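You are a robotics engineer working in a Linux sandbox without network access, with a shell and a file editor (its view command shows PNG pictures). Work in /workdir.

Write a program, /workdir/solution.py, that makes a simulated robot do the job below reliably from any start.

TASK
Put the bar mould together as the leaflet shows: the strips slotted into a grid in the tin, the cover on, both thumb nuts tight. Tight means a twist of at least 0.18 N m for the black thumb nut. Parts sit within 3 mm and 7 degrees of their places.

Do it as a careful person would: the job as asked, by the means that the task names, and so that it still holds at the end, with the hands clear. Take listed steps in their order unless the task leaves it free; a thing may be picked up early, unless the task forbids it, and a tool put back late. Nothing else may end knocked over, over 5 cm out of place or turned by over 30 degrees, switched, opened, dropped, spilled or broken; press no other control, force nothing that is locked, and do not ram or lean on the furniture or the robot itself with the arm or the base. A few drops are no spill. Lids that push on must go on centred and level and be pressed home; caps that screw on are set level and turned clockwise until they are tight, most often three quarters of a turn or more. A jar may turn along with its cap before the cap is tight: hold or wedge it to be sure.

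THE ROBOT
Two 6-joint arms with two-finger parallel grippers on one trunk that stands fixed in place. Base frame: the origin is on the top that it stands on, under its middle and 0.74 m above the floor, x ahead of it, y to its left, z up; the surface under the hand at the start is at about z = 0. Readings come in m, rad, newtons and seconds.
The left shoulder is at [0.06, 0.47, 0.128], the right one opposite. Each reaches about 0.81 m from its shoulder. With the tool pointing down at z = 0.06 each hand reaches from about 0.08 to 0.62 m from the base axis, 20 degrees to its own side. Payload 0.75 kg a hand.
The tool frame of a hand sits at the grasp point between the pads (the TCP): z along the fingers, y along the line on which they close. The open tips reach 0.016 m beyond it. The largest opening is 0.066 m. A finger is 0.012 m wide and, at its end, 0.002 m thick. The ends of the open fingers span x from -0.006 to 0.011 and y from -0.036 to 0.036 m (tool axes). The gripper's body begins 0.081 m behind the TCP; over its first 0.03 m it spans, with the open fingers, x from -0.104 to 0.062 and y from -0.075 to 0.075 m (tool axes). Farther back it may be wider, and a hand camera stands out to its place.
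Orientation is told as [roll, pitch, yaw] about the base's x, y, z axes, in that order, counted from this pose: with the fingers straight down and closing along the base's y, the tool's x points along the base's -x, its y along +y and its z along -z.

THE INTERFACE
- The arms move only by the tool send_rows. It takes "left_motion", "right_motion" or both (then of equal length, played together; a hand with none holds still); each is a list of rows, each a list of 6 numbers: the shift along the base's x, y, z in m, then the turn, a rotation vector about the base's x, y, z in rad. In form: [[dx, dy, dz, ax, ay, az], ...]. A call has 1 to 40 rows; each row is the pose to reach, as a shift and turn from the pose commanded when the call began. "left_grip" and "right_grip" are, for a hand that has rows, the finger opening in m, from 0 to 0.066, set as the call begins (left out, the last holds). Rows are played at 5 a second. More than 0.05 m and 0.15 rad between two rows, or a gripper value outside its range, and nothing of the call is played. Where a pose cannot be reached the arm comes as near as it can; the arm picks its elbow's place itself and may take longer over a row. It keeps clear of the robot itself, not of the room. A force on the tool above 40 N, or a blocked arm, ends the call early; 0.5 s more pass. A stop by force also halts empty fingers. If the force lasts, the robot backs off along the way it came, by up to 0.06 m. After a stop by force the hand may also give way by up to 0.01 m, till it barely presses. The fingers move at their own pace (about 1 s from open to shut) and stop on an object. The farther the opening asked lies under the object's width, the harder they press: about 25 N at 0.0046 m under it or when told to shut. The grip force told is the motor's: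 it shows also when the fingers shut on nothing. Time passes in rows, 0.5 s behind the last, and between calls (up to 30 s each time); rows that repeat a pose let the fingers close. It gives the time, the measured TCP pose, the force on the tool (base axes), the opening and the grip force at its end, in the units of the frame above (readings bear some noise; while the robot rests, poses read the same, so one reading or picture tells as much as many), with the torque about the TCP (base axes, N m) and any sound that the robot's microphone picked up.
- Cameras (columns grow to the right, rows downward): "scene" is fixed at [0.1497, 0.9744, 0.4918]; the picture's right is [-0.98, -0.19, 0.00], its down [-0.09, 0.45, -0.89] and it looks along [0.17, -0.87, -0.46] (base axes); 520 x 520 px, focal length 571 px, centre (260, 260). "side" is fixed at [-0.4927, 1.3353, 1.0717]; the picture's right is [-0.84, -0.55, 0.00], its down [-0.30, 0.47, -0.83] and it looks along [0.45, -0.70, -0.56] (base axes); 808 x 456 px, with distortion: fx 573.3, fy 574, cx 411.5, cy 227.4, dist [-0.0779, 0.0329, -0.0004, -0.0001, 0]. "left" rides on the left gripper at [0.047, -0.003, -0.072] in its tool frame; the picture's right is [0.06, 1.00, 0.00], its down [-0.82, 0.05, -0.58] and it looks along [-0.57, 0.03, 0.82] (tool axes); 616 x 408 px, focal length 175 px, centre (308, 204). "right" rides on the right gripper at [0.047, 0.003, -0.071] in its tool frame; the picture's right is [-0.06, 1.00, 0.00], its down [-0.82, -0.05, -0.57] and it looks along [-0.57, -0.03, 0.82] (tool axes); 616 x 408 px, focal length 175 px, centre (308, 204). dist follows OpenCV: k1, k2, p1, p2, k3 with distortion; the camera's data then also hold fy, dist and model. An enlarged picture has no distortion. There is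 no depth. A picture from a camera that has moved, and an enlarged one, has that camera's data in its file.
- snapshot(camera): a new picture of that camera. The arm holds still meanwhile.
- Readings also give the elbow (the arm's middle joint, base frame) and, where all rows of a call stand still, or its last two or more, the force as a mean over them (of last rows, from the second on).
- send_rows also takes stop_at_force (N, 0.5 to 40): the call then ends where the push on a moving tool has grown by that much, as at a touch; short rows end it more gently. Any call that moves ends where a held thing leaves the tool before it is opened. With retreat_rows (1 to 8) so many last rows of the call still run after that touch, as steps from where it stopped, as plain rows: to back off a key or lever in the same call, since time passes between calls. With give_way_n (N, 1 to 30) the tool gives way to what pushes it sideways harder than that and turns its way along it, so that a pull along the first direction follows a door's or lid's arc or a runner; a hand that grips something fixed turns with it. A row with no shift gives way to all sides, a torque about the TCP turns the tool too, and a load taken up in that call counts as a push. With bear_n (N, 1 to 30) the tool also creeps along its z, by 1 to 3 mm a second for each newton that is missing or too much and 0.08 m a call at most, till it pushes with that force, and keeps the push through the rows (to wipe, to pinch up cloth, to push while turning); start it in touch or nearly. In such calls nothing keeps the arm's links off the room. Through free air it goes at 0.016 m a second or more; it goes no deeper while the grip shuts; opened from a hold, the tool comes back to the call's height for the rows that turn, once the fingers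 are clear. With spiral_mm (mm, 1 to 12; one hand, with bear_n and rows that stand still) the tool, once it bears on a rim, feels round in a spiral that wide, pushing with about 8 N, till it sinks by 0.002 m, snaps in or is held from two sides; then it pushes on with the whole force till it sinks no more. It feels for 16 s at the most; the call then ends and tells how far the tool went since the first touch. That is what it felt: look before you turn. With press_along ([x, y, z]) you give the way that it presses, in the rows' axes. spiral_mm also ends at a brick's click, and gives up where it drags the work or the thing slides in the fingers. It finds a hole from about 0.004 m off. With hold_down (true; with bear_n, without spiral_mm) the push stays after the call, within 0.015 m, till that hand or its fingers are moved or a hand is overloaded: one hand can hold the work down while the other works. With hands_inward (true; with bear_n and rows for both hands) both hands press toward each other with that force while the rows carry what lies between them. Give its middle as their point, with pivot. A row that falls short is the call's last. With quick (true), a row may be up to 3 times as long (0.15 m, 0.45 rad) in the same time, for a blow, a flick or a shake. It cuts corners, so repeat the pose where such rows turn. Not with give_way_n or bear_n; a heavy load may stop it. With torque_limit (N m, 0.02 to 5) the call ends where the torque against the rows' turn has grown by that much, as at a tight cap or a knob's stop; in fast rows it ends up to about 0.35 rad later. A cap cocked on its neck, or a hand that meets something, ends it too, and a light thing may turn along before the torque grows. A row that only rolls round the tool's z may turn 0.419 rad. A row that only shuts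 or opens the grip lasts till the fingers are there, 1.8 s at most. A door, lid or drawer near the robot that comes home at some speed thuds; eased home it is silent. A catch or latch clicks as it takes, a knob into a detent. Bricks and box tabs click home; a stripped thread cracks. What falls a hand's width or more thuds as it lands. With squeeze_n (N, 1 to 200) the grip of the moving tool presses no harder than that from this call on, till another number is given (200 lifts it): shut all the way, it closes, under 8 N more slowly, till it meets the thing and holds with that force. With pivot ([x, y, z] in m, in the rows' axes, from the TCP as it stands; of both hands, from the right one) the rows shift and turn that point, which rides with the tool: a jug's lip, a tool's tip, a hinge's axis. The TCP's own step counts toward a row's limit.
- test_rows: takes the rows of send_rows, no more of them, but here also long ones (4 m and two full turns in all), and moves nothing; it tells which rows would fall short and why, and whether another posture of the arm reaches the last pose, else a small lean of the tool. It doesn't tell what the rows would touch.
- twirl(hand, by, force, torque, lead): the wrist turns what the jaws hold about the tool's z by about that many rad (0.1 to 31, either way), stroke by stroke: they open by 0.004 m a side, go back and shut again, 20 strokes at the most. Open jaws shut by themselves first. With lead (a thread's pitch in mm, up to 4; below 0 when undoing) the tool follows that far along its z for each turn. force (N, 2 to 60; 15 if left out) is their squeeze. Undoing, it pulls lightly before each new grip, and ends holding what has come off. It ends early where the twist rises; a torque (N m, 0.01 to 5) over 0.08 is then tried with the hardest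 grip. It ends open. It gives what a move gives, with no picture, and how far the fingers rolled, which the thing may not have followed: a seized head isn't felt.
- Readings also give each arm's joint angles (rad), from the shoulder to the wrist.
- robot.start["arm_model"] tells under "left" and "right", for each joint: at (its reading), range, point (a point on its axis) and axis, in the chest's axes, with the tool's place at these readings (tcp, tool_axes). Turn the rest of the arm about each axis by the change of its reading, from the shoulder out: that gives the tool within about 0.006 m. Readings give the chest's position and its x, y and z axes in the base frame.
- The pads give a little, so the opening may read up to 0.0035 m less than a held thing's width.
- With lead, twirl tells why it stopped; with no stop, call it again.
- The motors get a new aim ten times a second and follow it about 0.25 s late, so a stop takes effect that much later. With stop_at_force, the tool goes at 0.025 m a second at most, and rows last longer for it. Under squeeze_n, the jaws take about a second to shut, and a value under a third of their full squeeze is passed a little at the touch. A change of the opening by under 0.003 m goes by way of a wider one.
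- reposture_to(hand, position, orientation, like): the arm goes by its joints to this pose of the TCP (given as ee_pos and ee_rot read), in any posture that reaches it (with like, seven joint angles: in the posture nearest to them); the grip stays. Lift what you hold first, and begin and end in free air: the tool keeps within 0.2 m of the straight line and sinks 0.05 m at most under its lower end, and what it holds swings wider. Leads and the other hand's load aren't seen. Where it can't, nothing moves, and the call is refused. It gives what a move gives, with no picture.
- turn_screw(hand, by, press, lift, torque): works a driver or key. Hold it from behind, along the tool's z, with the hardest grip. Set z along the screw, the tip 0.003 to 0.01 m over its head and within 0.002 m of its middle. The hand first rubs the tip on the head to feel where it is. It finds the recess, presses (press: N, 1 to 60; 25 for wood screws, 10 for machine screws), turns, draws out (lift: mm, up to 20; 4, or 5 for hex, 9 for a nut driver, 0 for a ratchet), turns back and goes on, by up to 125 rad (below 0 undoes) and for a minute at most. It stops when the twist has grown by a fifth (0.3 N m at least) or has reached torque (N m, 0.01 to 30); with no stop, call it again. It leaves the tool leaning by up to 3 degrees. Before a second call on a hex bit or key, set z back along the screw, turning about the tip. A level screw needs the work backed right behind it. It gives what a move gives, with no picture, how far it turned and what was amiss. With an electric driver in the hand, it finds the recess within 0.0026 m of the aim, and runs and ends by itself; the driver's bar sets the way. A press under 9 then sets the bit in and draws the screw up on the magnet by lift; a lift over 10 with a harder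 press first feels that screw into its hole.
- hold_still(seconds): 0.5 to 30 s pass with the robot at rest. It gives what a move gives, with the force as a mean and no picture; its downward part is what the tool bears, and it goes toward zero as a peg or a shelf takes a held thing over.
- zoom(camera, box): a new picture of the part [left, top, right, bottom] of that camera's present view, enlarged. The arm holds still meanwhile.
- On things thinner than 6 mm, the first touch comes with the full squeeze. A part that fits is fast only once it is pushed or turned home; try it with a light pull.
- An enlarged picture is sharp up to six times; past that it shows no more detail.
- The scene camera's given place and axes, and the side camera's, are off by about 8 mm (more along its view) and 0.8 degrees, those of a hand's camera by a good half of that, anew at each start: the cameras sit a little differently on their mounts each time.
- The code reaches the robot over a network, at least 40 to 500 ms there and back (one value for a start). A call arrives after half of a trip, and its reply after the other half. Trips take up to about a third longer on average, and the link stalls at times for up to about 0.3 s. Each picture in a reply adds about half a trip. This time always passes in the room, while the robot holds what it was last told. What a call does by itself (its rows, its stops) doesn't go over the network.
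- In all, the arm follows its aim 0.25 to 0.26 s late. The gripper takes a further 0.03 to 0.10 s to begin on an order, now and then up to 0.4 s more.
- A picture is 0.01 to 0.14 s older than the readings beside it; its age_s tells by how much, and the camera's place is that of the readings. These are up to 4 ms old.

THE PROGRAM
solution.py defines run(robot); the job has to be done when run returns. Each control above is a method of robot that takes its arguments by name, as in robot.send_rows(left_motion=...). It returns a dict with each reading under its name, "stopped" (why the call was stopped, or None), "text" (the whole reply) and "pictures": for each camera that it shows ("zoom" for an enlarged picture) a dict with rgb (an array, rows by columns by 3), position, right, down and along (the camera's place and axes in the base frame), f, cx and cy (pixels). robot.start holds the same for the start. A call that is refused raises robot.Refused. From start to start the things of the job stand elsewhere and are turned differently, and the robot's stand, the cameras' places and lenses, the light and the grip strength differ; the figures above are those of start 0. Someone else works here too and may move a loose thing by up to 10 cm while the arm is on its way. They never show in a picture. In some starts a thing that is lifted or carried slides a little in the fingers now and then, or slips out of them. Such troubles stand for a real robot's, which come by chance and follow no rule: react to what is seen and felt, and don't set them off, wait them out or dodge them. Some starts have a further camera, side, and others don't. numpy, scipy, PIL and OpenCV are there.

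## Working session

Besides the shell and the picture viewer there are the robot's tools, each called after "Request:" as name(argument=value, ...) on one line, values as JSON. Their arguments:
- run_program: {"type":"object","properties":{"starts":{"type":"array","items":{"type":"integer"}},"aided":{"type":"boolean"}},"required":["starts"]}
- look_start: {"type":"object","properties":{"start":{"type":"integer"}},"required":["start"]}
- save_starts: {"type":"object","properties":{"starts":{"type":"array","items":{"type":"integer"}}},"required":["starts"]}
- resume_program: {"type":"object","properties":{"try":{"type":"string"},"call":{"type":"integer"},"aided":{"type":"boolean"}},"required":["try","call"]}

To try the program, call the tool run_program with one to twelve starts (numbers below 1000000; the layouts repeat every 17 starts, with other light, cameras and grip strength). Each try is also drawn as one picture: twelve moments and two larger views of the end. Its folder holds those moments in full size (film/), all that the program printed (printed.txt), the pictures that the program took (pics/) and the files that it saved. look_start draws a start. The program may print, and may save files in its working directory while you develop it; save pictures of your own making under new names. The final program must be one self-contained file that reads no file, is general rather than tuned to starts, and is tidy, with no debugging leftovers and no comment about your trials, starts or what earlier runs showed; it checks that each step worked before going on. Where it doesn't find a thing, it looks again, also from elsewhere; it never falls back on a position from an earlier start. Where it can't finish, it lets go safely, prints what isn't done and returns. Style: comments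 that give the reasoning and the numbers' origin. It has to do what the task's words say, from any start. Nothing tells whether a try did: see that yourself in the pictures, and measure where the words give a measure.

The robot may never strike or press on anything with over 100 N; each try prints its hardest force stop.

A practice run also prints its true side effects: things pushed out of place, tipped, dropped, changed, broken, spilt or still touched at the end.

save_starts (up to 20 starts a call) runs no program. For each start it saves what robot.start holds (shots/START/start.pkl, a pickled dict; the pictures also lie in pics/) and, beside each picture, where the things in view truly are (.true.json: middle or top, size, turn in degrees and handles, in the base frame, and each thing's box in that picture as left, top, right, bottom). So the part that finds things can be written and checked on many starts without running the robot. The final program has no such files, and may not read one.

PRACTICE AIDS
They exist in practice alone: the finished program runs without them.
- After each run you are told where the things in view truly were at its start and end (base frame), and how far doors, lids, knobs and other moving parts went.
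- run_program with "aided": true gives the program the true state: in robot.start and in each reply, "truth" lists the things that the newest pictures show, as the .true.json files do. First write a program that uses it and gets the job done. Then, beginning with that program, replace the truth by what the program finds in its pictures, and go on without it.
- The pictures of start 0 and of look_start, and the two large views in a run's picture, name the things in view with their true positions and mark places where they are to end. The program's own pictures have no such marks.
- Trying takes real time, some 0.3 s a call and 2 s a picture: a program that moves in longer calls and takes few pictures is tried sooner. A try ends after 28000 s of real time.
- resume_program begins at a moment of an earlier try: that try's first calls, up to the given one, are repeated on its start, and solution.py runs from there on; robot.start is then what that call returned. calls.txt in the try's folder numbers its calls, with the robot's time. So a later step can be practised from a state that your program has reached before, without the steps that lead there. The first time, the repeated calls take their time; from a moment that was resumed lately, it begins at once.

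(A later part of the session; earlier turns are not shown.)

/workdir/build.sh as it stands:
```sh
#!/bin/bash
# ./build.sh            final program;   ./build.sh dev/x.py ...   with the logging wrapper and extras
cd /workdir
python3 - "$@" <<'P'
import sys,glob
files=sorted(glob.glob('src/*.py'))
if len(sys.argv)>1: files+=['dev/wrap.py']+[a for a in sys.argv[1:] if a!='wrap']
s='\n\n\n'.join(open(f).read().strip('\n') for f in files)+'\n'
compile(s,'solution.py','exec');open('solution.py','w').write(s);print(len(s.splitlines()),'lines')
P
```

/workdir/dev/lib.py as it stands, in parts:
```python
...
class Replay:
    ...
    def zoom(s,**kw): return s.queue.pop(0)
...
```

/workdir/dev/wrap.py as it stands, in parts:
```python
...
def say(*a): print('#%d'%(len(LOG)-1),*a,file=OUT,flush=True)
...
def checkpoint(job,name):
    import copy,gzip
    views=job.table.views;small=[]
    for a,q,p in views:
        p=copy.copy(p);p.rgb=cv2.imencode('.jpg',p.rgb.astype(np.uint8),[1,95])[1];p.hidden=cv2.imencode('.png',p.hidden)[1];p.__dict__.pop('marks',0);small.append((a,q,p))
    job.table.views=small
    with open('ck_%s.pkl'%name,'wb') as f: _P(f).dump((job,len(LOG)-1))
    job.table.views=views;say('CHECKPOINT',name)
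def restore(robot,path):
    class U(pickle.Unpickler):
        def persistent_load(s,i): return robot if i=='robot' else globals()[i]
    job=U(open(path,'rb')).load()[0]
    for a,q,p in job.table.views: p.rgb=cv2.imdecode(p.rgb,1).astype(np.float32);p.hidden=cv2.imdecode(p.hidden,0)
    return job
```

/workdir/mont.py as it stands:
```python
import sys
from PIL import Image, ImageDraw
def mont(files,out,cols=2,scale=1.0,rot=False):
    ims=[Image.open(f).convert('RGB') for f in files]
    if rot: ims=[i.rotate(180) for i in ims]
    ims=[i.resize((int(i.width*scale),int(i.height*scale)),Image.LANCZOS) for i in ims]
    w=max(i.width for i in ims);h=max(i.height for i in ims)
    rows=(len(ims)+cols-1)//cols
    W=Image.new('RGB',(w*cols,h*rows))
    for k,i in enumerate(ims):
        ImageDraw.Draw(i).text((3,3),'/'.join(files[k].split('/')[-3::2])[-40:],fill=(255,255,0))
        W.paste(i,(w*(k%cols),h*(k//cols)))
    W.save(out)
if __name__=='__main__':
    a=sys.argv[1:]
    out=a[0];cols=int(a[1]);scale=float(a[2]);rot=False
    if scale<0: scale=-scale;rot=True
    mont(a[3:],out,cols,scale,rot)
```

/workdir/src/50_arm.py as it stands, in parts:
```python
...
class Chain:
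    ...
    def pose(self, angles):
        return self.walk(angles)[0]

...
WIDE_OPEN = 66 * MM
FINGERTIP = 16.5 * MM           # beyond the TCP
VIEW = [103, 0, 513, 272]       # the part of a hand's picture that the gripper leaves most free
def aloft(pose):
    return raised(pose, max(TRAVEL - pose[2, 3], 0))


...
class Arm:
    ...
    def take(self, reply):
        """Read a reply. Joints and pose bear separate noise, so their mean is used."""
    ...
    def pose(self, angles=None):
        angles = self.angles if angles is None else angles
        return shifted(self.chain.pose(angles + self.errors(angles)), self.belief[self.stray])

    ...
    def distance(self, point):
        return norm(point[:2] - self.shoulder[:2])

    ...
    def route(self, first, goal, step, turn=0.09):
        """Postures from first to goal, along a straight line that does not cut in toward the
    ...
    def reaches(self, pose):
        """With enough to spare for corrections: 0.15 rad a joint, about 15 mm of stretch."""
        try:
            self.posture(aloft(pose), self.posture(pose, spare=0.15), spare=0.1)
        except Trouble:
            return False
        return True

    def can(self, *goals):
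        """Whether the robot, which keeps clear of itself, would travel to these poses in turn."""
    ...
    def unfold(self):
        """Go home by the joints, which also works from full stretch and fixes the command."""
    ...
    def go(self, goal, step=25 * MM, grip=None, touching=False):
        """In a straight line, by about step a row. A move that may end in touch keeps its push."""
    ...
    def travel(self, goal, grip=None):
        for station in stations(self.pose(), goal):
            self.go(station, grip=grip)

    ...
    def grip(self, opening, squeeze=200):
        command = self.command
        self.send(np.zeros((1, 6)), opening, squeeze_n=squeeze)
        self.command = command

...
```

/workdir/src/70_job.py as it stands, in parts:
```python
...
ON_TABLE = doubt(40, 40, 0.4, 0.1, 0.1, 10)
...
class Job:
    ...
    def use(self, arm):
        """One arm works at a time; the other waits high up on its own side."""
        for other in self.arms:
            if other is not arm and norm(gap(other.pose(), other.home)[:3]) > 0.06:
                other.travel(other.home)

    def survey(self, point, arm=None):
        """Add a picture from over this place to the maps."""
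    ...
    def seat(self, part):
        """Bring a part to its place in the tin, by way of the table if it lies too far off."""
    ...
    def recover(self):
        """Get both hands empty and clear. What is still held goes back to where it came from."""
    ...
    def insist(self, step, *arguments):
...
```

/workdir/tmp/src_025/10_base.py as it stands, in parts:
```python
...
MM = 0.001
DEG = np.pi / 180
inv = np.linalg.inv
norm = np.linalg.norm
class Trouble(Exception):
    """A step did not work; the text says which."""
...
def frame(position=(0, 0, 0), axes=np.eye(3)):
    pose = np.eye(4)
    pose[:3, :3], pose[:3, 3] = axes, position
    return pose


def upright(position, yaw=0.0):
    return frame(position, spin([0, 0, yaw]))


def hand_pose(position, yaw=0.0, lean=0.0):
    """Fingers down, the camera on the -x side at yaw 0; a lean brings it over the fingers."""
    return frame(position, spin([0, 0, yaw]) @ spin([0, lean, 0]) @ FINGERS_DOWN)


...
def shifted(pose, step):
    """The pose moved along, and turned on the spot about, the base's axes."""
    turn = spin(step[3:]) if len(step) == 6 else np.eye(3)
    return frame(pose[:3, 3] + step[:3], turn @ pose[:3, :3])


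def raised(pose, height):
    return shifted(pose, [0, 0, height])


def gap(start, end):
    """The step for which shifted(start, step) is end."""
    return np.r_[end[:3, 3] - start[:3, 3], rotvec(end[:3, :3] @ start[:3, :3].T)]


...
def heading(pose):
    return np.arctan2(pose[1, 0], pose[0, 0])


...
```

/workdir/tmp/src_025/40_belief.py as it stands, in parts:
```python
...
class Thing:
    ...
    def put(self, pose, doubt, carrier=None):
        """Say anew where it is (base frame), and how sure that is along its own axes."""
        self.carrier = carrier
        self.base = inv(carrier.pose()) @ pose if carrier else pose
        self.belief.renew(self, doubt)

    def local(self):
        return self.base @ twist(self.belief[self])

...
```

```bash
cd /workdir && grep CHECKPOINT runs/028_start317/trace.txt | tail -2; cat > dev/reach.py <<'P'
def experiment(robot):
    job=restore(robot,'/workdir/runs/028_start317/ck_thumb_nut_2.pkl')
    for a in job.arms: a.take(robot.start)
    arm=job.near;arm.unfold()
    nut=job.nuts[1]
    for pos in ([0.122,0.377],[0.15,0.40],[0.06,0.35],[0.18,0.47],[0.10,0.33]):
        nut.put(upright(pos+[0]),ON_TABLE)
        out=np.arctan2(pos[1]-.47,pos[0]-.06)
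        print(pos,'dist %.3f'%arm.distance(np.array(pos)))
        for lean in (0,20,-20,35,-35,50,-50):
            res=''
            for yaw in range(0,360,30):
                g=hand_pose([0,0,10*MM],out+yaw*DEG,lean*DEG)@frame([0,0,6*MM-FINGERTIP])
                P=nut.pose()@g
                res+='-' if not arm.reaches(P) else 'Y' if arm.can(P) else 'n'
            print(lean,res)
    for yaw in (90,-90):
        try:
            out=np.arctan2(.377-.47,.122-.06)
            arm.travel(hand_pose([0.06+.24*np.cos(out),.47+.24*np.sin(out),.22],out+yaw*DEG),WIDE_OPEN);robot.snapshot(camera='left')
        except Trouble as t: print(t)
    robot.snapshot(camera='scene')
P
./build.sh wrap dev/reach.py
```

```text
#345 CHECKPOINT thumb_nut_1
#386 CHECKPOINT thumb_nut_2
1602 lines
```

Request:
resume_program(try="028_start317", call=386, aided=true)

```text
start 317: the program ran to its end; ended at 758 s after 281 calls; force stops 0; side effects: none; picture: runs/029_start317/film.png
truly, at the start (base frame, m): long slotted strip middle [0.241, 0.5, 0.019], turned -90.0 degrees; long slotted strip middle [0.277, 0.5, 0.019], turned -90.0 degrees; long slotted strip middle [0.313, 0.5, 0.019], turned -90.0 degrees; short slotted strip middle [0.349, 0.5, 0.019], turned -90.0 degrees; short slotted strip middle [0.385, 0.5, 0.019], turned -90.0 degrees; short slotted strip middle [0.421, 0.5, 0.019], turned -90.0 degrees; short slotted strip middle [0.457, 0.5, 0.019], turned -90.0 degrees; short slotted strip middle [0.493, 0.5, 0.019], turned -90.0 degrees; bar mould cover middle [0.363, -0.041, 0.016], turned 16.0 degrees; black thumb nut middle [0.204, 0.416, 0.008], turned 160.0 degrees; black thumb nut middle [0.168, 0.329, 0.008], turned -59.0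 degrees; silver stripper bar middle [0.452, -0.495, 0.016], turned -90.0 degrees; blue punch plate middle [0.512, -0.495, 0.017], turned -90.0 degrees; round die middle [0.247, -0.42, 0.014], turned -90.0 degrees; thin guide pillar middle [0.437, -0.27, 0.054], turned -90.0 degrees; dark punch middle [0.367, -0.27, 0.032], turned -90.0 degrees
truly, at the end (base frame, m): long slotted strip middle [0.336, 0.235, 0.025], turned 90.0 degrees; long slotted strip middle [0.368, 0.235, 0.025], turned -90.0 degrees; long slotted strip middle [0.4, 0.235, 0.025], turned -90.0 degrees; short slotted strip middle [0.368, 0.171, 0.025], turned -179.0 degrees; short slotted strip middle [0.368, 0.203, 0.025], turned 1.0 degrees; short slotted strip middle [0.368, 0.235, 0.025], turned 1.0 degrees; short slotted strip middle [0.368, 0.266, 0.025], turned 0.0 degrees; short slotted strip middle [0.368, 0.298, 0.025], turned 0.0 degrees; bar mould cover middle [0.367, 0.235, 0.058], turned -90.0 degrees; black thumb nut middle [0.367, 0.349, 0.058], turned 162.0 degrees; black thumb nut middle [0.122, 0.377, 0.008], turned -60.0 degrees; round die middle [0.247, -0.42, 0.014], turned -90.0 degrees; round die middle [0.247, -0.365, 0.014], turned -90.0 degrees; bar mould tin middle [0.368, 0.235, 0.032], turned -90.0 degrees; dark punch middle [0.367, -0.27, 0.032], turned -90.0 degrees; brass stop pin middle [0.302, -0.27, 0.019], turned -90.0 degrees
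[0.122, 0.377] dist 0.112
0 nnnnnn-nnnnn
20 nnnnn---nnnn
-20 --nnn--nnnn-
35 nnnnn---nnnn
-35 --nn---nnnn-
50 nnnnn---nnnn
-50 --------nnn-
[0.15, 0.4] dist 0.114
0 nnnnnn-nnnnn
20 nnnnn---nnnn
-20 --nnn--nnnn-
35 nnnnn---nnnn
-35 --nn---nnnn-
50 nnnnn---nnnn
-50 --------nnn-
[0.06, 0.35] dist 0.120
0 nnnnnn-nnnnn
20 nnnnn---nnnn
-20 --nnn--nnnn-
35 nnnnn---nnnn
-35 --nn---nnnn-
50 nnnnn---nnnn
-50 --------nnn-
[0.18, 0.47] dist 0.120
0 nnnnnn-nnnnn
20 nnnnn---nnnn
-20 --nnn--nnnn-
35 nnnnn---nnnn
-35 --nn---nnnn-
50 nnnnn---nnnn
-50 --------nnn-
[0.1, 0.33] dist 0.146
0 nnnnnn-nnnnn
20 YYnnnn-nnnnY
-20 -nnnn--Ynnnn
35 YYnnn---nnYY
-35 --nnY--Ynnn-
50 YYYnn---nnYY
-50 --------Ynn-
calls 282 real 117
```

```bash
cd /workdir && cat > dev/reach.py <<'P'
def experiment(robot):
    job=restore(robot,'/workdir/runs/028_start317/ck_thumb_nut_2.pkl')
    for a in job.arms: a.take(robot.start)
    arm=job.near;arm.unfold()
    nut=job.nuts[1]
    import re
    for pos in ([0.122,0.377],[0.13,0.363],[0.18,0.47],[0.06,0.35]):
        nut.put(upright(pos+[0]),ON_TABLE)
        out=np.arctan2(pos[1]-.47,pos[0]-.06)
        print(pos,'dist %.3f'%arm.distance(np.array(pos)))
        for lean in (20,30,40,50,60,70):
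            res=''
            for yaw in (-30,0,30):
                g=hand_pose([0,0,10*MM],out+yaw*DEG,lean*DEG)@frame([0,0,6*MM-FINGERTIP])
                P=nut.pose()@g
                way=[hand_pose([.06+.28*np.cos(out),.47+.28*np.sin(out),.2],out)]+[P@frame([0,0,-b]) for b in (0.12,0.09,0.06,0.04,0.03,0.02,0.01,0)]
                t=robot.test_rows(left_motion=[gap(arm.command,w).tolist() for w in way])['text']
                if lean==40 and yaw==0: print(t[:500])
                res+=' %-22s'%(re.findall(r'rows? [\d, \-to]+',t)[:1]+re.findall(r'short by ([\d.]+)',t)[-1:])
            print(lean,res)
P
./build.sh wrap dev/reach.py;  python3 mont.py tmp/m.png 3 0.8 $(ls runs/029_start317/pics/*.png | tail -3)
```

```text
1600 lines
```

Request:
resume_program(try="028_start317", call=386)

```text
start 317: the program ran to its end; ended at 661 s after 73 calls; force stops 0; side effects: none; picture: runs/030_start317/film.png
truly, at the start (base frame, m): long slotted strip middle [0.241, 0.5, 0.019], turned -90.0 degrees; long slotted strip middle [0.277, 0.5, 0.019], turned -90.0 degrees; long slotted strip middle [0.313, 0.5, 0.019], turned -90.0 degrees; short slotted strip middle [0.349, 0.5, 0.019], turned -90.0 degrees; short slotted strip middle [0.385, 0.5, 0.019], turned -90.0 degrees; short slotted strip middle [0.421, 0.5, 0.019], turned -90.0 degrees; short slotted strip middle [0.457, 0.5, 0.019], turned -90.0 degrees; short slotted strip middle [0.493, 0.5, 0.019], turned -90.0 degrees; bar mould cover middle [0.363, -0.041, 0.016], turned 16.0 degrees; black thumb nut middle [0.204, 0.416, 0.008], turned 160.0 degrees; black thumb nut middle [0.168, 0.329, 0.008], turned -59.0 degrees; silver stripper bar middle [0.452, -0.495,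 0.016], turned -90.0 degrees; blue punch plate middle [0.512, -0.495, 0.017], turned -90.0 degrees; round die middle [0.247, -0.42, 0.014], turned -90.0 degrees; thin guide pillar middle [0.437, -0.27, 0.054], turned -90.0 degrees; dark punch middle [0.367, -0.27, 0.032], turned -90.0 degrees
truly, at the end (base frame, m): bar mould cover middle [0.367, 0.235, 0.058], turned -90.0 degrees; black thumb nut middle [0.367, 0.349, 0.058], turned 162.0 degrees; black thumb nut middle [0.122, 0.377, 0.008], turned -60.0 degrees; round die middle [0.247, -0.42, 0.014], turned -90.0 degrees; round die middle [0.247, -0.365, 0.014], turned -90.0 degrees; dark punch middle [0.367, -0.27, 0.032], turned -90.0 degrees; brass stop pin middle [0.302, -0.27, 0.019], turned -90.0 degrees; thin guide pillar middle [0.437, -0.27, 0.054], turned -90.0 degrees; silver stripper bar middle [0.452, -0.495, 0.016], turned -90.0 degrees; bar mould tin middle [0.368, 0.235, 0.032], turned -90.0 degrees; dark punch middle [0.367, -0.21, 0.032], turned -90.0 degrees; brass stop pin middle [0.302, -0.21, 0.019], turned -90.0 degrees; thick guide pillar middle [0.437, -0.21, 0.054], turned -90.0 degrees; blue punch plate middle [0.512, -0.495, 0.017], turned -90.0 degrees; red spring sleeve middle [0.377, -0.71, 0.024], turned -90.0 degrees; leaflet middle [0.646, -0.495, 0.133], turned -90.0 degrees
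[0.122, 0.377] dist 0.112
20  ['row 6, 7, 8, 9 ', '0.011'] ['row 5, 6, 7, 8, 9 ', '0.004'] ['row 4, 5, 6, 7, 8, 9 ', '0.02']
30  ['row 7, 8, 9 ', '0.009'] ['row 7, 8, 9 ', '0.008'] ['row 5, 6, 7, 8, 9 ', '0.013']
left hand would fall short: row 9 (row 9: the arm would meet the robot's body; short by 0.004 m and 0.0 rad; no clear posture reaches the last pose from here; it does with the tool turned by [0.07, 0.227, 0.122] rad about the base axes)
40  ['row 9 ', '0.009']    ['row 9 ', '0.004']    ['row 6, 7, 8, 9 ', '0.011']
50  []                     []                     ['row 6, 7, 8, 9 ', '0.004']
60  []                     []                     ['row 8, 9 ', '0.012']
70  []                     []                     ['row 9 ', '0.004']   
[0.13, 0.363] dist 0.128
20  []                     []                     ['row 7, 8, 9 ', '0.005']
30  []                     []                     ['row 8, 9 ', '0.004']
every row is in reach
40  []                     []                     []                    
50  []                     []                     []                    
60  []                     []                     []                    
70  []                     []                     []                    
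[0.18, 0.47] dist 0.120
20  ['row 6, 7, 8, 9 ', '0.011'] []                     ['row 5, 6, 7, 8, 9 ', '0.007']
30  ['row 8, 9 ', '0.012'] []                     ['row 7, 8, 9 ', '0.012']
every row is in reach
40  ['row 8, 9 ', '0.004'] []                     ['row 8, 9 ', '0.009']
50  []                     []                     ['row 9 ', '0.007']   
60  []                     []                     []                    
70  []                     []                     []                    
[0.06, 0.35] dist 0.120
20  ['row 5, 6, 7, 8, 9 ', '0.005'] []                     ['row 8, 9 ', '0.008']
30  ['row 7, 8, 9 ', '0.012'] []                     []                    
every row is in reach
40  ['row 8, 9 ', '0.007'] []                     []                    
50  ['row 9 ', '0.005']    []                     []                    
60  []                     []                     []                    
70  []                     []                     []                    
calls 74 real 18
```

View /workdir/tmp/m.png

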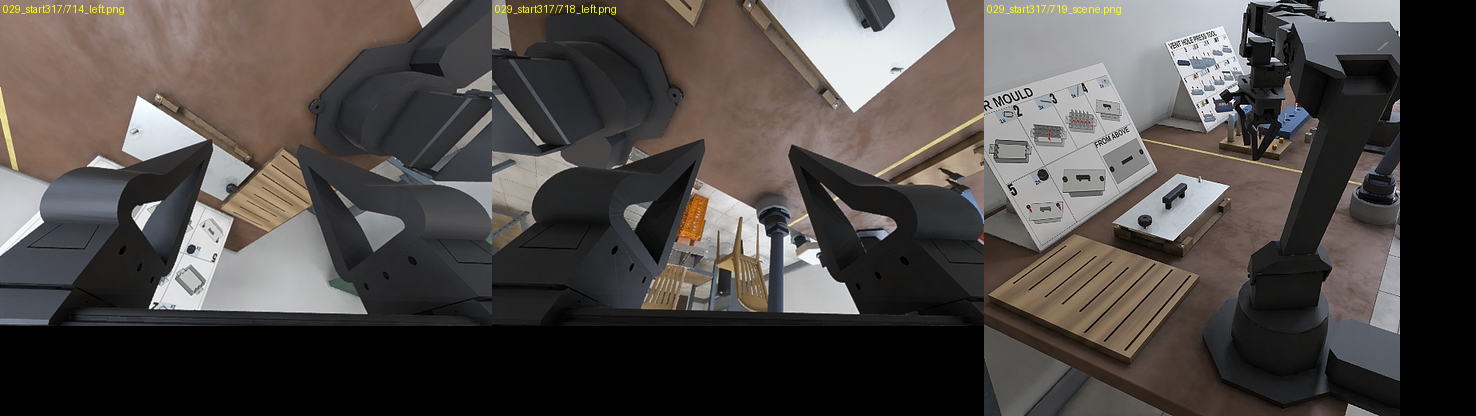

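```bash
cd /workdir
cat > dev/drop.py <<'P'
DROPS=globals().get('DROPS',1)
def experiment(robot):
    job=Job(robot);job.insist(job.set_up)
    rng=np.random.default_rng(int(abs(sum(robot.start['left_joint angles']))*1e4))
    state={'n':0}
    low=Job.lower
    def lower(s,arm,part,place,aside,within):
        if arm is s.near and state['n']<DROPS and part is s.cover and norm(place()[:2,3]-s.tin.pose()[:2,3])<.01:
            state['n']+=1
            goal=lambda h:raised(place(),h)@inv(part.local())
            share=rng.uniform(0.3,2.2)
            a,b,c=arm.pose(),shifted(goal(part.steps[0]+25*MM),aside),goal(part.steps[0]+20*MM)
            if share<1: arm.go(arm.pose(arm.route(arm.angles,aloft(b),0.01)[int(share*len(arm.route(arm.angles,aloft(b),0.01)))]))
            else:
                arm.travel(b);arm.go(shifted(b,gap(b,c)*min(share-1,1)))
            p=part.pose()
            arm.grip(0.03);arm.grip(0);robot.zoom(camera=arm.side,box=VIEW)
            t=[t for t in robot.truth if 'cover' in t['name']]
            print('drop %.2f'%share,'from',p[:3,3]*1000,round(heading(p)/DEG),'->',t and (t[0]['centre'],t[0]['yaw'],t[0]['tilt']))
            say('DROP',share,t)
            state['p']=p
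            raise Trouble('dropped')
        return low(s,arm,part,place,aside,within)
    Job.lower=lower
    if DROPS==1:
        try: job.seat(job.cover)
        except Trouble as t: print(t)
        job.recover()
        for off in ([0,0],[0.05,-0.08],[-0.04,0.03]): job.survey(state['p'][:2,3]+off)
        job.truth=robot.truth;checkpoint(job,'dropped');robot.snapshot(camera='scene')
    else:
        ok=False
        for _ in range(2): ok=ok or job.insist(job.seat,job.cover)
        print('seated',ok);job.use(None)
P
./build.sh wrap dev/drop.py
```

```text
1614 lines
```

Request:
run_program(starts=[401,402,403,404,405,406,407,408,409,410], aided=true)

```text
start 401: the program ran to its end; ended at 84 s after 48 calls; force stops 0; side effects: none; picture: runs/031_start401/film.png
truly, at the start (base frame, m): long slotted strip middle [0.191, 0.5, 0.019], turned -90.0 degrees; long slotted strip middle [0.227, 0.5, 0.019], turned -90.0 degrees; long slotted strip middle [0.263, 0.5, 0.019], turned -90.0 degrees; short slotted strip middle [0.299, 0.5, 0.019], turned -90.0 degrees; short slotted strip middle [0.335, 0.5, 0.019], turned -90.0 degrees; short slotted strip middle [0.371, 0.5, 0.019], turned -90.0 degrees; short slotted strip middle [0.407, 0.5, 0.019], turned -90.0 degrees; short slotted strip middle [0.443, 0.5, 0.019], turned -90.0 degrees; bar mould cover middle [0.279, -0.049, 0.016], turned -164.0 degrees; black thumb nut middle [0.191, 0.214, 0.008], turned -52.0 degrees; black thumb nut middle [0.435, 0.168, 0.008], turned -164.0 degrees; dark punch middle [0.317, -0.21, 0.032], turned -90.0 degrees; thick guide pillar middle [0.387, -0.21, 0.054], turned -90.0 degrees; brass stop pin middle [0.252, -0.21, 0.019], turned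 -90.0 degrees; bar mould tin middle [0.317, 0.235, 0.032], turned -90.0 degrees; dark punch middle [0.317, -0.27, 0.032], turned -90.0 degrees
truly, at the end (base frame, m): long slotted strip middle [0.191, 0.5, 0.019], turned -90.0 degrees; long slotted strip middle [0.227, 0.5, 0.019], turned -90.0 degrees; long slotted strip middle [0.263, 0.5, 0.019], turned -90.0 degrees; short slotted strip middle [0.299, 0.5, 0.019], turned -90.0 degrees; short slotted strip middle [0.335, 0.5, 0.019], turned -90.0 degrees; short slotted strip middle [0.371, 0.5, 0.019], turned -90.0 degrees; short slotted strip middle [0.407, 0.5, 0.019], turned -90.0 degrees; short slotted strip middle [0.443, 0.5, 0.019], turned -90.0 degrees; bar mould cover middle [0.254, 0.059, 0.038], turned 147.0 degrees; black thumb nut middle [0.191, 0.214, 0.008], turned -52.0 degrees; black thumb nut middle [0.435, 0.168, 0.008], turned -164.0 degrees; dark punch middle [0.317, -0.27, 0.032], turned -90.0 degrees; bar mould tin middle [0.317, 0.235, 0.032], turned -90.0 degrees; round die middle [0.197, -0.42, 0.014], turned -90.0 degrees; round die middle [0.197, -0.365, 0.014], turned -90.0 degrees; thin guide pillar middle [0.387, -0.27, 0.054], turned -90.0 degrees
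drop 0.33 from [261.94  67.06 104.54] -25 -> ([0.254, 0.059, 0.038], 147.0, 20)
dropped
calls 49 real 103

start 402: the program ran to its end; ended at 161 s after 88 calls; force stops 0; side effects: none; picture: runs/031_start402/film.png
truly, at the start (base frame, m): long slotted strip middle [0.241, 0.5, 0.019], turned -90.0 degrees; long slotted strip middle [0.277, 0.5, 0.019], turned -90.0 degrees; long slotted strip middle [0.313, 0.5, 0.019], turned -90.0 degrees; short slotted strip middle [0.349, 0.5, 0.019], turned -90.0 degrees; short slotted strip middle [0.385, 0.5, 0.019], turned -90.0 degrees; short slotted strip middle [0.421, 0.5, 0.019], turned -90.0 degrees; short slotted strip middle [0.457, 0.5, 0.019], turned -90.0 degrees; short slotted strip middle [0.493, 0.5, 0.019], turned -90.0 degrees; bar mould cover middle [0.363, -0.041, 0.016], turned 16.0 degrees; black thumb nut middle [0.204, 0.416, 0.008], turned 160.0 degrees; black thumb nut middle [0.168, 0.329, 0.008], turned -59.0 degrees; silver stripper bar middle [0.452, -0.495, 0.016], turned -90.0 degrees; blue punch plate middle [0.512, -0.495, 0.017], turned -90.0 degrees; round die middle [0.247, -0.42, 0.014], turned -90.0 degrees; thin guide pillar middle [0.437, -0.27, 0.054], turned -90.0 degrees; dark punch middle [0.367, -0.27, 0.032], turned -90.0 degrees
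truly, at the end (base frame, m): long slotted strip middle [0.241, 0.5, 0.019], turned -90.0 degrees; long slotted strip middle [0.277, 0.5, 0.019], turned -90.0 degrees; long slotted strip middle [0.313, 0.5, 0.019], turned -90.0 degrees; short slotted strip middle [0.349, 0.5, 0.019], turned -90.0 degrees; short slotted strip middle [0.385, 0.5, 0.019], turned -90.0 degrees; short slotted strip middle [0.421, 0.5, 0.019], turned -90.0 degrees; short slotted strip middle [0.457, 0.5, 0.019], turned -90.0 degrees; short slotted strip middle [0.493, 0.5, 0.019], turned -90.0 degrees; bar mould cover middle [0.352, 0.242, 0.071], turned -90.0 degrees; black thumb nut middle [0.204, 0.416, 0.008], turned 160.0 degrees; black thumb nut middle [0.168, 0.329, 0.008], turned -59.0 degrees; bar mould tin middle [0.367, 0.235, 0.032], turned -90.0 degrees; round die middle [0.247, -0.42, 0.014], turned -90.0 degrees; round die middle [0.247, -0.365, 0.014], turned -90.0 degrees; dark punch middle [0.367, -0.27, 0.032], turned -90.0 degrees; brass stop pin middle [0.302, -0.27, 0.019], turned -90.0 degrees
drop 1.80 from [357.72 243.86  82.67] -90 -> ([0.352, 0.242, 0.071], -90.0, 14)
dropped
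calls 89 real 174

start 403: the program ran to its end; ended at 155 s after 90 calls; force stops 0; side effects: none; picture: runs/031_start403/film.png
truly, at the start (base frame, m): long slotted strip middle [0.241, 0.4, 0.019], turned -90.0 degrees; long slotted strip middle [0.277, 0.4, 0.019], turned -90.0 degrees; long slotted strip middle [0.313, 0.4, 0.019], turned -90.0 degrees; short slotted strip middle [0.349, 0.4, 0.019], turned -90.0 degrees; short slotted strip middle [0.385, 0.4, 0.019], turned -90.0 degrees; short slotted strip middle [0.421, 0.4, 0.019], turned -90.0 degrees; short slotted strip middle [0.457, 0.4, 0.019], turned -90.0 degrees; short slotted strip middle [0.493, 0.4, 0.019], turned -90.0 degrees; bar mould cover middle [0.227, -0.112, 0.016], turned 166.0 degrees; black thumb nut middle [0.177, 0.087, 0.008], turned -34.0 degrees; black thumb nut middle [0.483, 0.074, 0.008], turned -150.0 degrees; thin guide pillar middle [0.437, -0.37, 0.054], turned -90.0 degrees; dark punch middle [0.367, -0.37, 0.032], turned -90.0 degrees; thick guide pillar middle [0.437, -0.31, 0.054], turned -90.0 degrees; brass stop pin middle [0.302, -0.37, 0.019], turned -90.0 degrees; dark punch middle [0.367, -0.31, 0.032], turned -90.0 degrees
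truly, at the end (base frame, m): long slotted strip middle [0.241, 0.4, 0.019], turned -90.0 degrees; long slotted strip middle [0.277, 0.4, 0.019], turned -90.0 degrees; long slotted strip middle [0.313, 0.4, 0.019], turned -90.0 degrees; short slotted strip middle [0.349, 0.4, 0.019], turned -90.0 degrees; short slotted strip middle [0.385, 0.4, 0.019], turned -90.0 degrees; short slotted strip middle [0.421, 0.4, 0.019], turned -90.0 degrees; short slotted strip middle [0.457, 0.4, 0.019], turned -90.0 degrees; short slotted strip middle [0.493, 0.4, 0.019], turned -90.0 degrees; bar mould cover middle [0.263, 0.158, 0.043], turned 90.0 degrees; black thumb nut middle [0.177, 0.087, 0.008], turned -34.0 degrees; black thumb nut middle [0.483, 0.074, 0.008], turned -150.0 degrees; dark punch middle [0.367, -0.37, 0.032], turned -90.0 degrees; brass stop pin middle [0.302, -0.37, 0.019], turned -90.0 degrees; bar mould tin middle [0.367, 0.135, 0.032], turned -90.0 degrees; round die middle [0.247, -0.465, 0.014], turned -90.0 degrees; dark punch middle [0.367, -0.31, 0.032], turned -90.0 degrees
drop 1.35 from [329.73 157.43  88.54] 90 -> ([0.263, 0.158, 0.043], 90.0, 24)
dropped
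calls 91 real 166

start 404: the program ran to its end; ended at 183 s after 96 calls; force stops 0; side effects: none; picture: runs/031_start404/film.png
truly, at the start (base frame, m): long slotted strip middle [0.241, 0.4, 0.019], turned -90.0 degrees; long slotted strip middle [0.277, 0.4, 0.019], turned -90.0 degrees; long slotted strip middle [0.313, 0.4, 0.019], turned -90.0 degrees; short slotted strip middle [0.349, 0.4, 0.019], turned -90.0 degrees; short slotted strip middle [0.385, 0.4, 0.019], turned -90.0 degrees; short slotted strip middle [0.421, 0.4, 0.019], turned -90.0 degrees; short slotted strip middle [0.457, 0.4, 0.019], turned -90.0 degrees; short slotted strip middle [0.493, 0.4, 0.019], turned -90.0 degrees; bar mould cover middle [0.439, -0.163, 0.016], turned 6.0 degrees; black thumb nut middle [0.342, -0.039, 0.008], turned 98.0 degrees; black thumb nut middle [0.155, 0.289, 0.008], turned -148.0 degrees; thin guide pillar middle [0.437, -0.37, 0.054], turned -90.0 degrees; dark punch middle [0.367, -0.37, 0.032], turned -90.0 degrees; thick guide pillar middle [0.437, -0.31, 0.054], turned -90.0 degrees; brass stop pin middle [0.302, -0.37, 0.019], turned -90.0 degrees; dark punch middle [0.367, -0.31, 0.032], turned -90.0 degrees
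truly, at the end (base frame, m): long slotted strip middle [0.241, 0.4, 0.019], turned -90.0 degrees; long slotted strip middle [0.277, 0.4, 0.019], turned -90.0 degrees; long slotted strip middle [0.313, 0.4, 0.019], turned -90.0 degrees; short slotted strip middle [0.349, 0.4, 0.019], turned -90.0 degrees; short slotted strip middle [0.385, 0.4, 0.019], turned -90.0 degrees; short slotted strip middle [0.421, 0.4, 0.019], turned -90.0 degrees; short slotted strip middle [0.457, 0.4, 0.019], turned -90.0 degrees; short slotted strip middle [0.493, 0.4, 0.019], turned -90.0 degrees; bar mould cover middle [0.247, 0.158, 0.039], turned 90.0 degrees; black thumb nut middle [0.342, -0.039, 0.008], turned 98.0 degrees; black thumb nut middle [0.155, 0.289, 0.008], turned -148.0 degrees; dark punch middle [0.367, -0.37, 0.032], turned -90.0 degrees; brass stop pin middle [0.302, -0.37, 0.019], turned -90.0 degrees; dark punch middle [0.367, -0.31, 0.032], turned -90.0 degrees; round die middle [0.247, -0.465, 0.014], turned -90.0 degrees; thin guide pillar middle [0.437, -0.37, 0.054], turned -90.0 degrees
drop 1.07 from [309.62 162.39  87.1 ] 90 -> ([0.247, 0.158, 0.039], 90.0, 21)
dropped
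calls 97 real 187

start 405: the program ran to its end; ended at 110 s after 54 calls; force stops 0; side effects: none; picture: runs/031_start405/film.png
truly, at the start (base frame, m): long slotted strip middle [0.191, 0.4, 0.019], turned -90.0 degrees; long slotted strip middle [0.227, 0.4, 0.019], turned -90.0 degrees; long slotted strip middle [0.263, 0.4, 0.019], turned -90.0 degrees; short slotted strip middle [0.299, 0.4, 0.019], turned -90.0 degrees; short slotted strip middle [0.335, 0.4, 0.019], turned -90.0 degrees; short slotted strip middle [0.371, 0.4, 0.019], turned -90.0 degrees; short slotted strip middle [0.407, 0.4, 0.019], turned -90.0 degrees; short slotted strip middle [0.443, 0.4, 0.019], turned -90.0 degrees; bar mould cover middle [0.232, -0.081, 0.016], turned -179.0 degrees; black thumb nut middle [0.282, -0.195, 0.008], turned -56.0 degrees; black thumb nut middle [0.103, 0.153, 0.008], turned 23.0 degrees; thin guide pillar middle [0.387, -0.37, 0.054], turned -90.0 degrees; dark punch middle [0.317, -0.37, 0.032], turned -90.0 degrees; thick guide pillar middle [0.387, -0.31, 0.054], turned -90.0 degrees; silver stripper bar middle [0.402, -0.595, 0.016], turned -90.0 degrees; blue punch plate middle [0.462, -0.595, 0.017], turned -90.0 degrees
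truly, at the end (base frame, m): long slotted strip middle [0.191, 0.4, 0.019], turned -90.0 degrees; long slotted strip middle [0.227, 0.4, 0.019], turned -90.0 degrees; long slotted strip middle [0.263, 0.4, 0.019], turned -90.0 degrees; short slotted strip middle [0.299, 0.4, 0.019], turned -90.0 degrees; short slotted strip middle [0.335, 0.4, 0.019], turned -90.0 degrees; short slotted strip middle [0.371, 0.4, 0.019], turned -90.0 degrees; short slotted strip middle [0.407, 0.4, 0.019], turned -90.0 degrees; short slotted strip middle [0.443, 0.4, 0.019], turned -90.0 degrees; bar mould cover middle [0.315, 0.135, 0.066], turned 91.0 degrees; black thumb nut middle [0.282, -0.195, 0.008], turned -56.0 degrees; black thumb nut middle [0.103, 0.153, 0.008], turned 23.0 degrees; dark punch middle [0.317, -0.37, 0.032], turned -90.0 degrees; bar mould tin middle [0.317, 0.135, 0.032], turned -90.0 degrees; thin guide pillar middle [0.387, -0.37, 0.054], turned -90.0 degrees; dark punch middle [0.317, -0.31, 0.032], turned -90.0 degrees; brass stop pin middle [0.252, -0.37, 0.019], turned -90.0 degrees
drop 2.13 from [315.79 136.68  80.68] -90 -> ([0.315, 0.135, 0.066], 91.0, 4)
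dropped
calls 55 real 122

start 406: the program ran to its end; ended at 159 s after 91 calls; force stops 0; side effects: none; picture: runs/031_start406/film.png
truly, at the start (base frame, m): long slotted strip middle [0.241, 0.4, 0.019], turned -90.0 degrees; long slotted strip middle [0.277, 0.4, 0.019], turned -90.0 degrees; long slotted strip middle [0.313, 0.4, 0.019], turned -90.0 degrees; short slotted strip middle [0.349, 0.4, 0.019], turned -90.0 degrees; short slotted strip middle [0.385, 0.4, 0.019], turned -90.0 degrees; short slotted strip middle [0.421, 0.4, 0.019], turned -90.0 degrees; short slotted strip middle [0.457, 0.4, 0.019], turned -90.0 degrees; short slotted strip middle [0.493, 0.4, 0.019], turned -90.0 degrees; bar mould cover middle [0.346, -0.134, 0.016], turned 161.0 degrees; black thumb nut middle [0.199, 0.044, 0.008], turned -2.0 degrees; black thumb nut middle [0.142, 0.242, 0.008], turned 25.0 degrees; thin guide pillar middle [0.437, -0.37, 0.054], turned -90.0 degrees; dark punch middle [0.367, -0.37, 0.032], turned -90.0 degrees; thick guide pillar middle [0.437, -0.31, 0.054], turned -90.0 degrees; brass stop pin middle [0.302, -0.37, 0.019], turned -90.0 degrees; dark punch middle [0.367, -0.31, 0.032], turned -90.0 degrees
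truly, at the end (base frame, m): long slotted strip middle [0.241, 0.4, 0.019], turned -90.0 degrees; long slotted strip middle [0.277, 0.4, 0.019], turned -90.0 degrees; long slotted strip middle [0.313, 0.4, 0.019], turned -90.0 degrees; short slotted strip middle [0.349, 0.4, 0.019], turned -90.0 degrees; short slotted strip middle [0.385, 0.4, 0.019], turned -90.0 degrees; short slotted strip middle [0.421, 0.4, 0.019], turned -90.0 degrees; short slotted strip middle [0.457, 0.4, 0.019], turned -90.0 degrees; short slotted strip middle [0.493, 0.4, 0.019], turned -90.0 degrees; bar mould cover middle [0.366, 0.138, 0.074], turned 89.0 degrees; black thumb nut middle [0.199, 0.044, 0.008], turned -2.0 degrees; black thumb nut middle [0.142, 0.242, 0.008], turned 25.0 degrees; bar mould tin middle [0.367, 0.135, 0.032], turned -90.0 degrees; dark punch middle [0.367, -0.37, 0.032], turned -90.0 degrees; brass stop pin middle [0.302, -0.37, 0.019], turned -90.0 degrees; thin guide pillar middle [0.437, -0.37, 0.054], turned -90.0 degrees; dark punch middle [0.367, -0.31, 0.032], turned -90.0 degrees
drop 1.98 from [360.93 133.68  81.67] 89 -> ([0.366, 0.138, 0.074], 89.0, 0)
dropped
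calls 92 real 168

start 407: the program ran to its end; ended at 172 s after 92 calls; force stops 0; side effects: none; picture: runs/031_start407/film.png
truly, at the start (base frame, m): long slotted strip middle [0.241, 0.4, 0.019], turned -90.0 degrees; long slotted strip middle [0.277, 0.4, 0.019], turned -90.0 degrees; long slotted strip middle [0.313, 0.4, 0.019], turned -90.0 degrees; short slotted strip middle [0.349, 0.4, 0.019], turned -90.0 degrees; short slotted strip middle [0.385, 0.4, 0.019], turned -90.0 degrees; short slotted strip middle [0.421, 0.4, 0.019], turned -90.0 degrees; short slotted strip middle [0.457, 0.4, 0.019], turned -90.0 degrees; short slotted strip middle [0.493, 0.4, 0.019], turned -90.0 degrees; bar mould cover middle [0.389, -0.147, 0.016], turned 2.0 degrees; black thumb nut middle [0.231, -0.019, 0.008], turned 92.0 degrees; black thumb nut middle [0.217, 0.198, 0.008], turned 89.0 degrees; thin guide pillar middle [0.437, -0.37, 0.054], turned -90.0 degrees; dark punch middle [0.367, -0.37, 0.032], turned -90.0 degrees; thick guide pillar middle [0.437, -0.31, 0.054], turned -90.0 degrees; brass stop pin middle [0.302, -0.37, 0.019], turned -90.0 degrees; dark punch middle [0.367, -0.31, 0.032], turned -90.0 degrees
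truly, at the end (base frame, m): long slotted strip middle [0.241, 0.4, 0.019], turned -90.0 degrees; long slotted strip middle [0.277, 0.4, 0.019], turned -90.0 degrees; long slotted strip middle [0.313, 0.4, 0.019], turned -90.0 degrees; short slotted strip middle [0.349, 0.4, 0.019], turned -90.0 degrees; short slotted strip middle [0.385, 0.4, 0.019], turned -90.0 degrees; short slotted strip middle [0.421, 0.4, 0.019], turned -90.0 degrees; short slotted strip middle [0.457, 0.4, 0.019], turned -90.0 degrees; short slotted strip middle [0.493, 0.4, 0.019], turned -90.0 degrees; bar mould cover middle [0.344, 0.144, 0.069], turned -90.0 degrees; black thumb nut middle [0.231, -0.019, 0.008], turned 92.0 degrees; black thumb nut middle [0.217, 0.198, 0.008], turned 89.0 degrees; dark punch middle [0.367, -0.37, 0.032], turned -90.0 degrees; bar mould tin middle [0.367, 0.135, 0.032], turned -90.0 degrees; brass stop pin middle [0.302, -0.37, 0.019], turned -90.0 degrees; round die middle [0.247, -0.465, 0.014], turned -90.0 degrees; dark punch middle [0.367, -0.31, 0.032], turned -90.0 degrees
drop 1.71 from [347.86 147.49  83.4 ] 90 -> ([0.344, 0.144, 0.069], -90.0, 14)
dropped
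calls 93 real 170

start 408: the program ran to its end; ended at 171 s after 91 calls; force stops 0; side effects: none; picture: runs/031_start408/film.png
truly, at the start (base frame, m): long slotted strip middle [0.241, 0.45, 0.019], turned -90.0 degrees; long slotted strip middle [0.277, 0.45, 0.019], turned -90.0 degrees; long slotted strip middle [0.313, 0.45, 0.019], turned -90.0 degrees; short slotted strip middle [0.349, 0.45, 0.019], turned -90.0 degrees; short slotted strip middle [0.385, 0.45, 0.019], turned -90.0 degrees; short slotted strip middle [0.421, 0.45, 0.019], turned -90.0 degrees; short slotted strip middle [0.457, 0.45, 0.019], turned -90.0 degrees; short slotted strip middle [0.493, 0.45, 0.019], turned -90.0 degrees; bar mould cover middle [0.232, -0.113, 0.016], turned 164.0 degrees; black thumb nut middle [0.21, 0.03, 0.008], turned 109.0 degrees; black thumb nut middle [0.487, 0.105, 0.008], turned 39.0 degrees; bar mould tin middle [0.367, 0.185, 0.032], turned -90.0 degrees; dark punch middle [0.367, -0.26, 0.032], turned -90.0 degrees; brass stop pin middle [0.302, -0.26, 0.019], turned -90.0 degrees; thick guide pillar middle [0.437, -0.26, 0.054], turned -90.0 degrees; dark punch middle [0.367, -0.32, 0.032], turned -90.0 degrees
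truly, at the end (base frame, m): long slotted strip middle [0.241, 0.45, 0.019], turned -90.0 degrees; long slotted strip middle [0.277, 0.45, 0.019], turned -90.0 degrees; long slotted strip middle [0.313, 0.45, 0.019], turned -90.0 degrees; short slotted strip middle [0.349, 0.45, 0.019], turned -90.0 degrees; short slotted strip middle [0.385, 0.45, 0.019], turned -90.0 degrees; short slotted strip middle [0.421, 0.45, 0.019], turned -90.0 degrees; short slotted strip middle [0.457, 0.45, 0.019], turned -90.0 degrees; short slotted strip middle [0.493, 0.45, 0.019], turned -90.0 degrees; bar mould cover middle [0.367, 0.185, 0.058], turned 90.0 degrees; black thumb nut middle [0.21, 0.03, 0.008], turned 109.0 degrees; black thumb nut middle [0.487, 0.105, 0.008], turned 39.0 degrees; bar mould tin middle [0.367, 0.185, 0.032], turned -90.0 degrees; dark punch middle [0.367, -0.32, 0.032], turned -90.0 degrees; round die middle [0.247, -0.415, 0.014], turned -90.0 degrees; round die middle [0.247, -0.47, 0.014], turned -90.0 degrees; brass stop pin middle [0.302, -0.32, 0.019], turned -90.0 degrees
drop 2.02 from [369.91 184.57  81.1 ] 89 -> ([0.367, 0.185, 0.058], 90.0, 0)
dropped
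calls 92 real 162

start 409: the program ran to its end; ended at 163 s after 87 calls; force stops 0; side effects: none; picture: runs/031_start409/film.png
truly, at the start (base frame, m): long slotted strip middle [0.241, 0.45, 0.019], turned -90.0 degrees; long slotted strip middle [0.277, 0.45, 0.019], turned -90.0 degrees; long slotted strip middle [0.313, 0.45, 0.019], turned -90.0 degrees; short slotted strip middle [0.349, 0.45, 0.019], turned -90.0 degrees; short slotted strip middle [0.385, 0.45, 0.019], turned -90.0 degrees; short slotted strip middle [0.421, 0.45, 0.019], turned -90.0 degrees; short slotted strip middle [0.457, 0.45, 0.019], turned -90.0 degrees; short slotted strip middle [0.493, 0.45, 0.019], turned -90.0 degrees; bar mould cover middle [0.37, -0.118, 0.016], turned 173.0 degrees; black thumb nut middle [0.161, 0.216, 0.008], turned -145.0 degrees; black thumb nut middle [0.496, 0.137, 0.008], turned 48.0 degrees; silver stripper bar middle [0.452, -0.545, 0.016], turned -90.0 degrees; thin guide pillar middle [0.437, -0.32, 0.054], turned -90.0 degrees; dark punch middle [0.367, -0.32, 0.032], turned -90.0 degrees; blue punch plate middle [0.512, -0.545, 0.017], turned -90.0 degrees; round die middle [0.247, -0.47, 0.014], turned -90.0 degrees
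truly, at the end (base frame, m): long slotted strip middle [0.241, 0.45, 0.019], turned -90.0 degrees; long slotted strip middle [0.277, 0.45, 0.019], turned -90.0 degrees; long slotted strip middle [0.313, 0.45, 0.019], turned -90.0 degrees; short slotted strip middle [0.349, 0.45, 0.019], turned -90.0 degrees; short slotted strip middle [0.385, 0.45, 0.019], turned -90.0 degrees; short slotted strip middle [0.421, 0.45, 0.019], turned -90.0 degrees; short slotted strip middle [0.457, 0.45, 0.019], turned -90.0 degrees; short slotted strip middle [0.493, 0.45, 0.019], turned -90.0 degrees; bar mould cover middle [0.245, 0.193, 0.039], turned -90.0 degrees; black thumb nut middle [0.161, 0.216, 0.008], turned -145.0 degrees; black thumb nut middle [0.496, 0.137, 0.008], turned 48.0 degrees; dark punch middle [0.367, -0.32, 0.032], turned -90.0 degrees; round die middle [0.247, -0.415, 0.014], turned -90.0 degrees; round die middle [0.247, -0.47, 0.014], turned -90.0 degrees; brass stop pin middle [0.302, -0.32, 0.019], turned -90.0 degrees; bar mould tin middle [0.367, 0.185, 0.032], turned -90.0 degrees
drop 0.83 from [282.55 178.42 106.37] 89 -> ([0.245, 0.193, 0.039], -90.0, 20)
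dropped
calls 88 real 172

start 410: the program ran to its end; ended at 166 s after 89 calls; force stops 0; side effects: none; picture: runs/031_start410/film.png
truly, at the start (base frame, m): long slotted strip middle [0.241, 0.4, 0.019], turned -90.0 degrees; long slotted strip middle [0.277, 0.4, 0.019], turned -90.0 degrees; long slotted strip middle [0.313, 0.4, 0.019], turned -90.0 degrees; short slotted strip middle [0.349, 0.4, 0.019], turned -90.0 degrees; short slotted strip middle [0.385, 0.4, 0.019], turned -90.0 degrees; short slotted strip middle [0.421, 0.4, 0.019], turned -90.0 degrees; short slotted strip middle [0.457, 0.4, 0.019], turned -90.0 degrees; short slotted strip middle [0.493, 0.4, 0.019], turned -90.0 degrees; bar mould cover middle [0.308, -0.135, 0.016], turned -1.0 degrees; black thumb nut middle [0.251, 0.202, 0.008], turned -87.0 degrees; black thumb nut middle [0.191, 0.079, 0.008], turned 57.0 degrees; thin guide pillar middle [0.437, -0.37, 0.054], turned -90.0 degrees; dark punch middle [0.367, -0.37, 0.032], turned -90.0 degrees; thick guide pillar middle [0.437, -0.31, 0.054], turned -90.0 degrees; brass stop pin middle [0.302, -0.37, 0.019], turned -90.0 degrees; dark punch middle [0.367, -0.31, 0.032], turned -90.0 degrees
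truly, at the end (base frame, m): long slotted strip middle [0.241, 0.4, 0.019], turned -90.0 degrees; long slotted strip middle [0.277, 0.4, 0.019], turned -90.0 degrees; long slotted strip middle [0.313, 0.4, 0.019], turned -90.0 degrees; short slotted strip middle [0.349, 0.4, 0.019], turned -90.0 degrees; short slotted strip middle [0.385, 0.4, 0.019], turned -90.0 degrees; short slotted strip middle [0.421, 0.4, 0.019], turned -90.0 degrees; short slotted strip middle [0.457, 0.4, 0.019], turned -90.0 degrees; short slotted strip middle [0.493, 0.4, 0.019], turned -90.0 degrees; bar mould cover middle [0.27, 0.07, 0.05], turned -55.0 degrees; black thumb nut middle [0.251, 0.202, 0.008], turned -87.0 degrees; black thumb nut middle [0.152, 0.074, 0.008], turned -8.0 degrees; dark punch middle [0.367, -0.37, 0.032], turned -90.0 degrees; brass stop pin middle [0.302, -0.37, 0.019], turned -90.0 degrees; round die middle [0.247, -0.465, 0.014], turned -90.0 degrees; dark punch middle [0.367, -0.31, 0.032], turned -90.0 degrees; thin guide pillar middle [0.437, -0.37, 0.054], turned -90.0 degrees
drop 0.46 from [253.28  48.44 109.89] 129 -> ([0.27, 0.07, 0.05], -55.0, 16)
dropped
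calls 90 real 160
```

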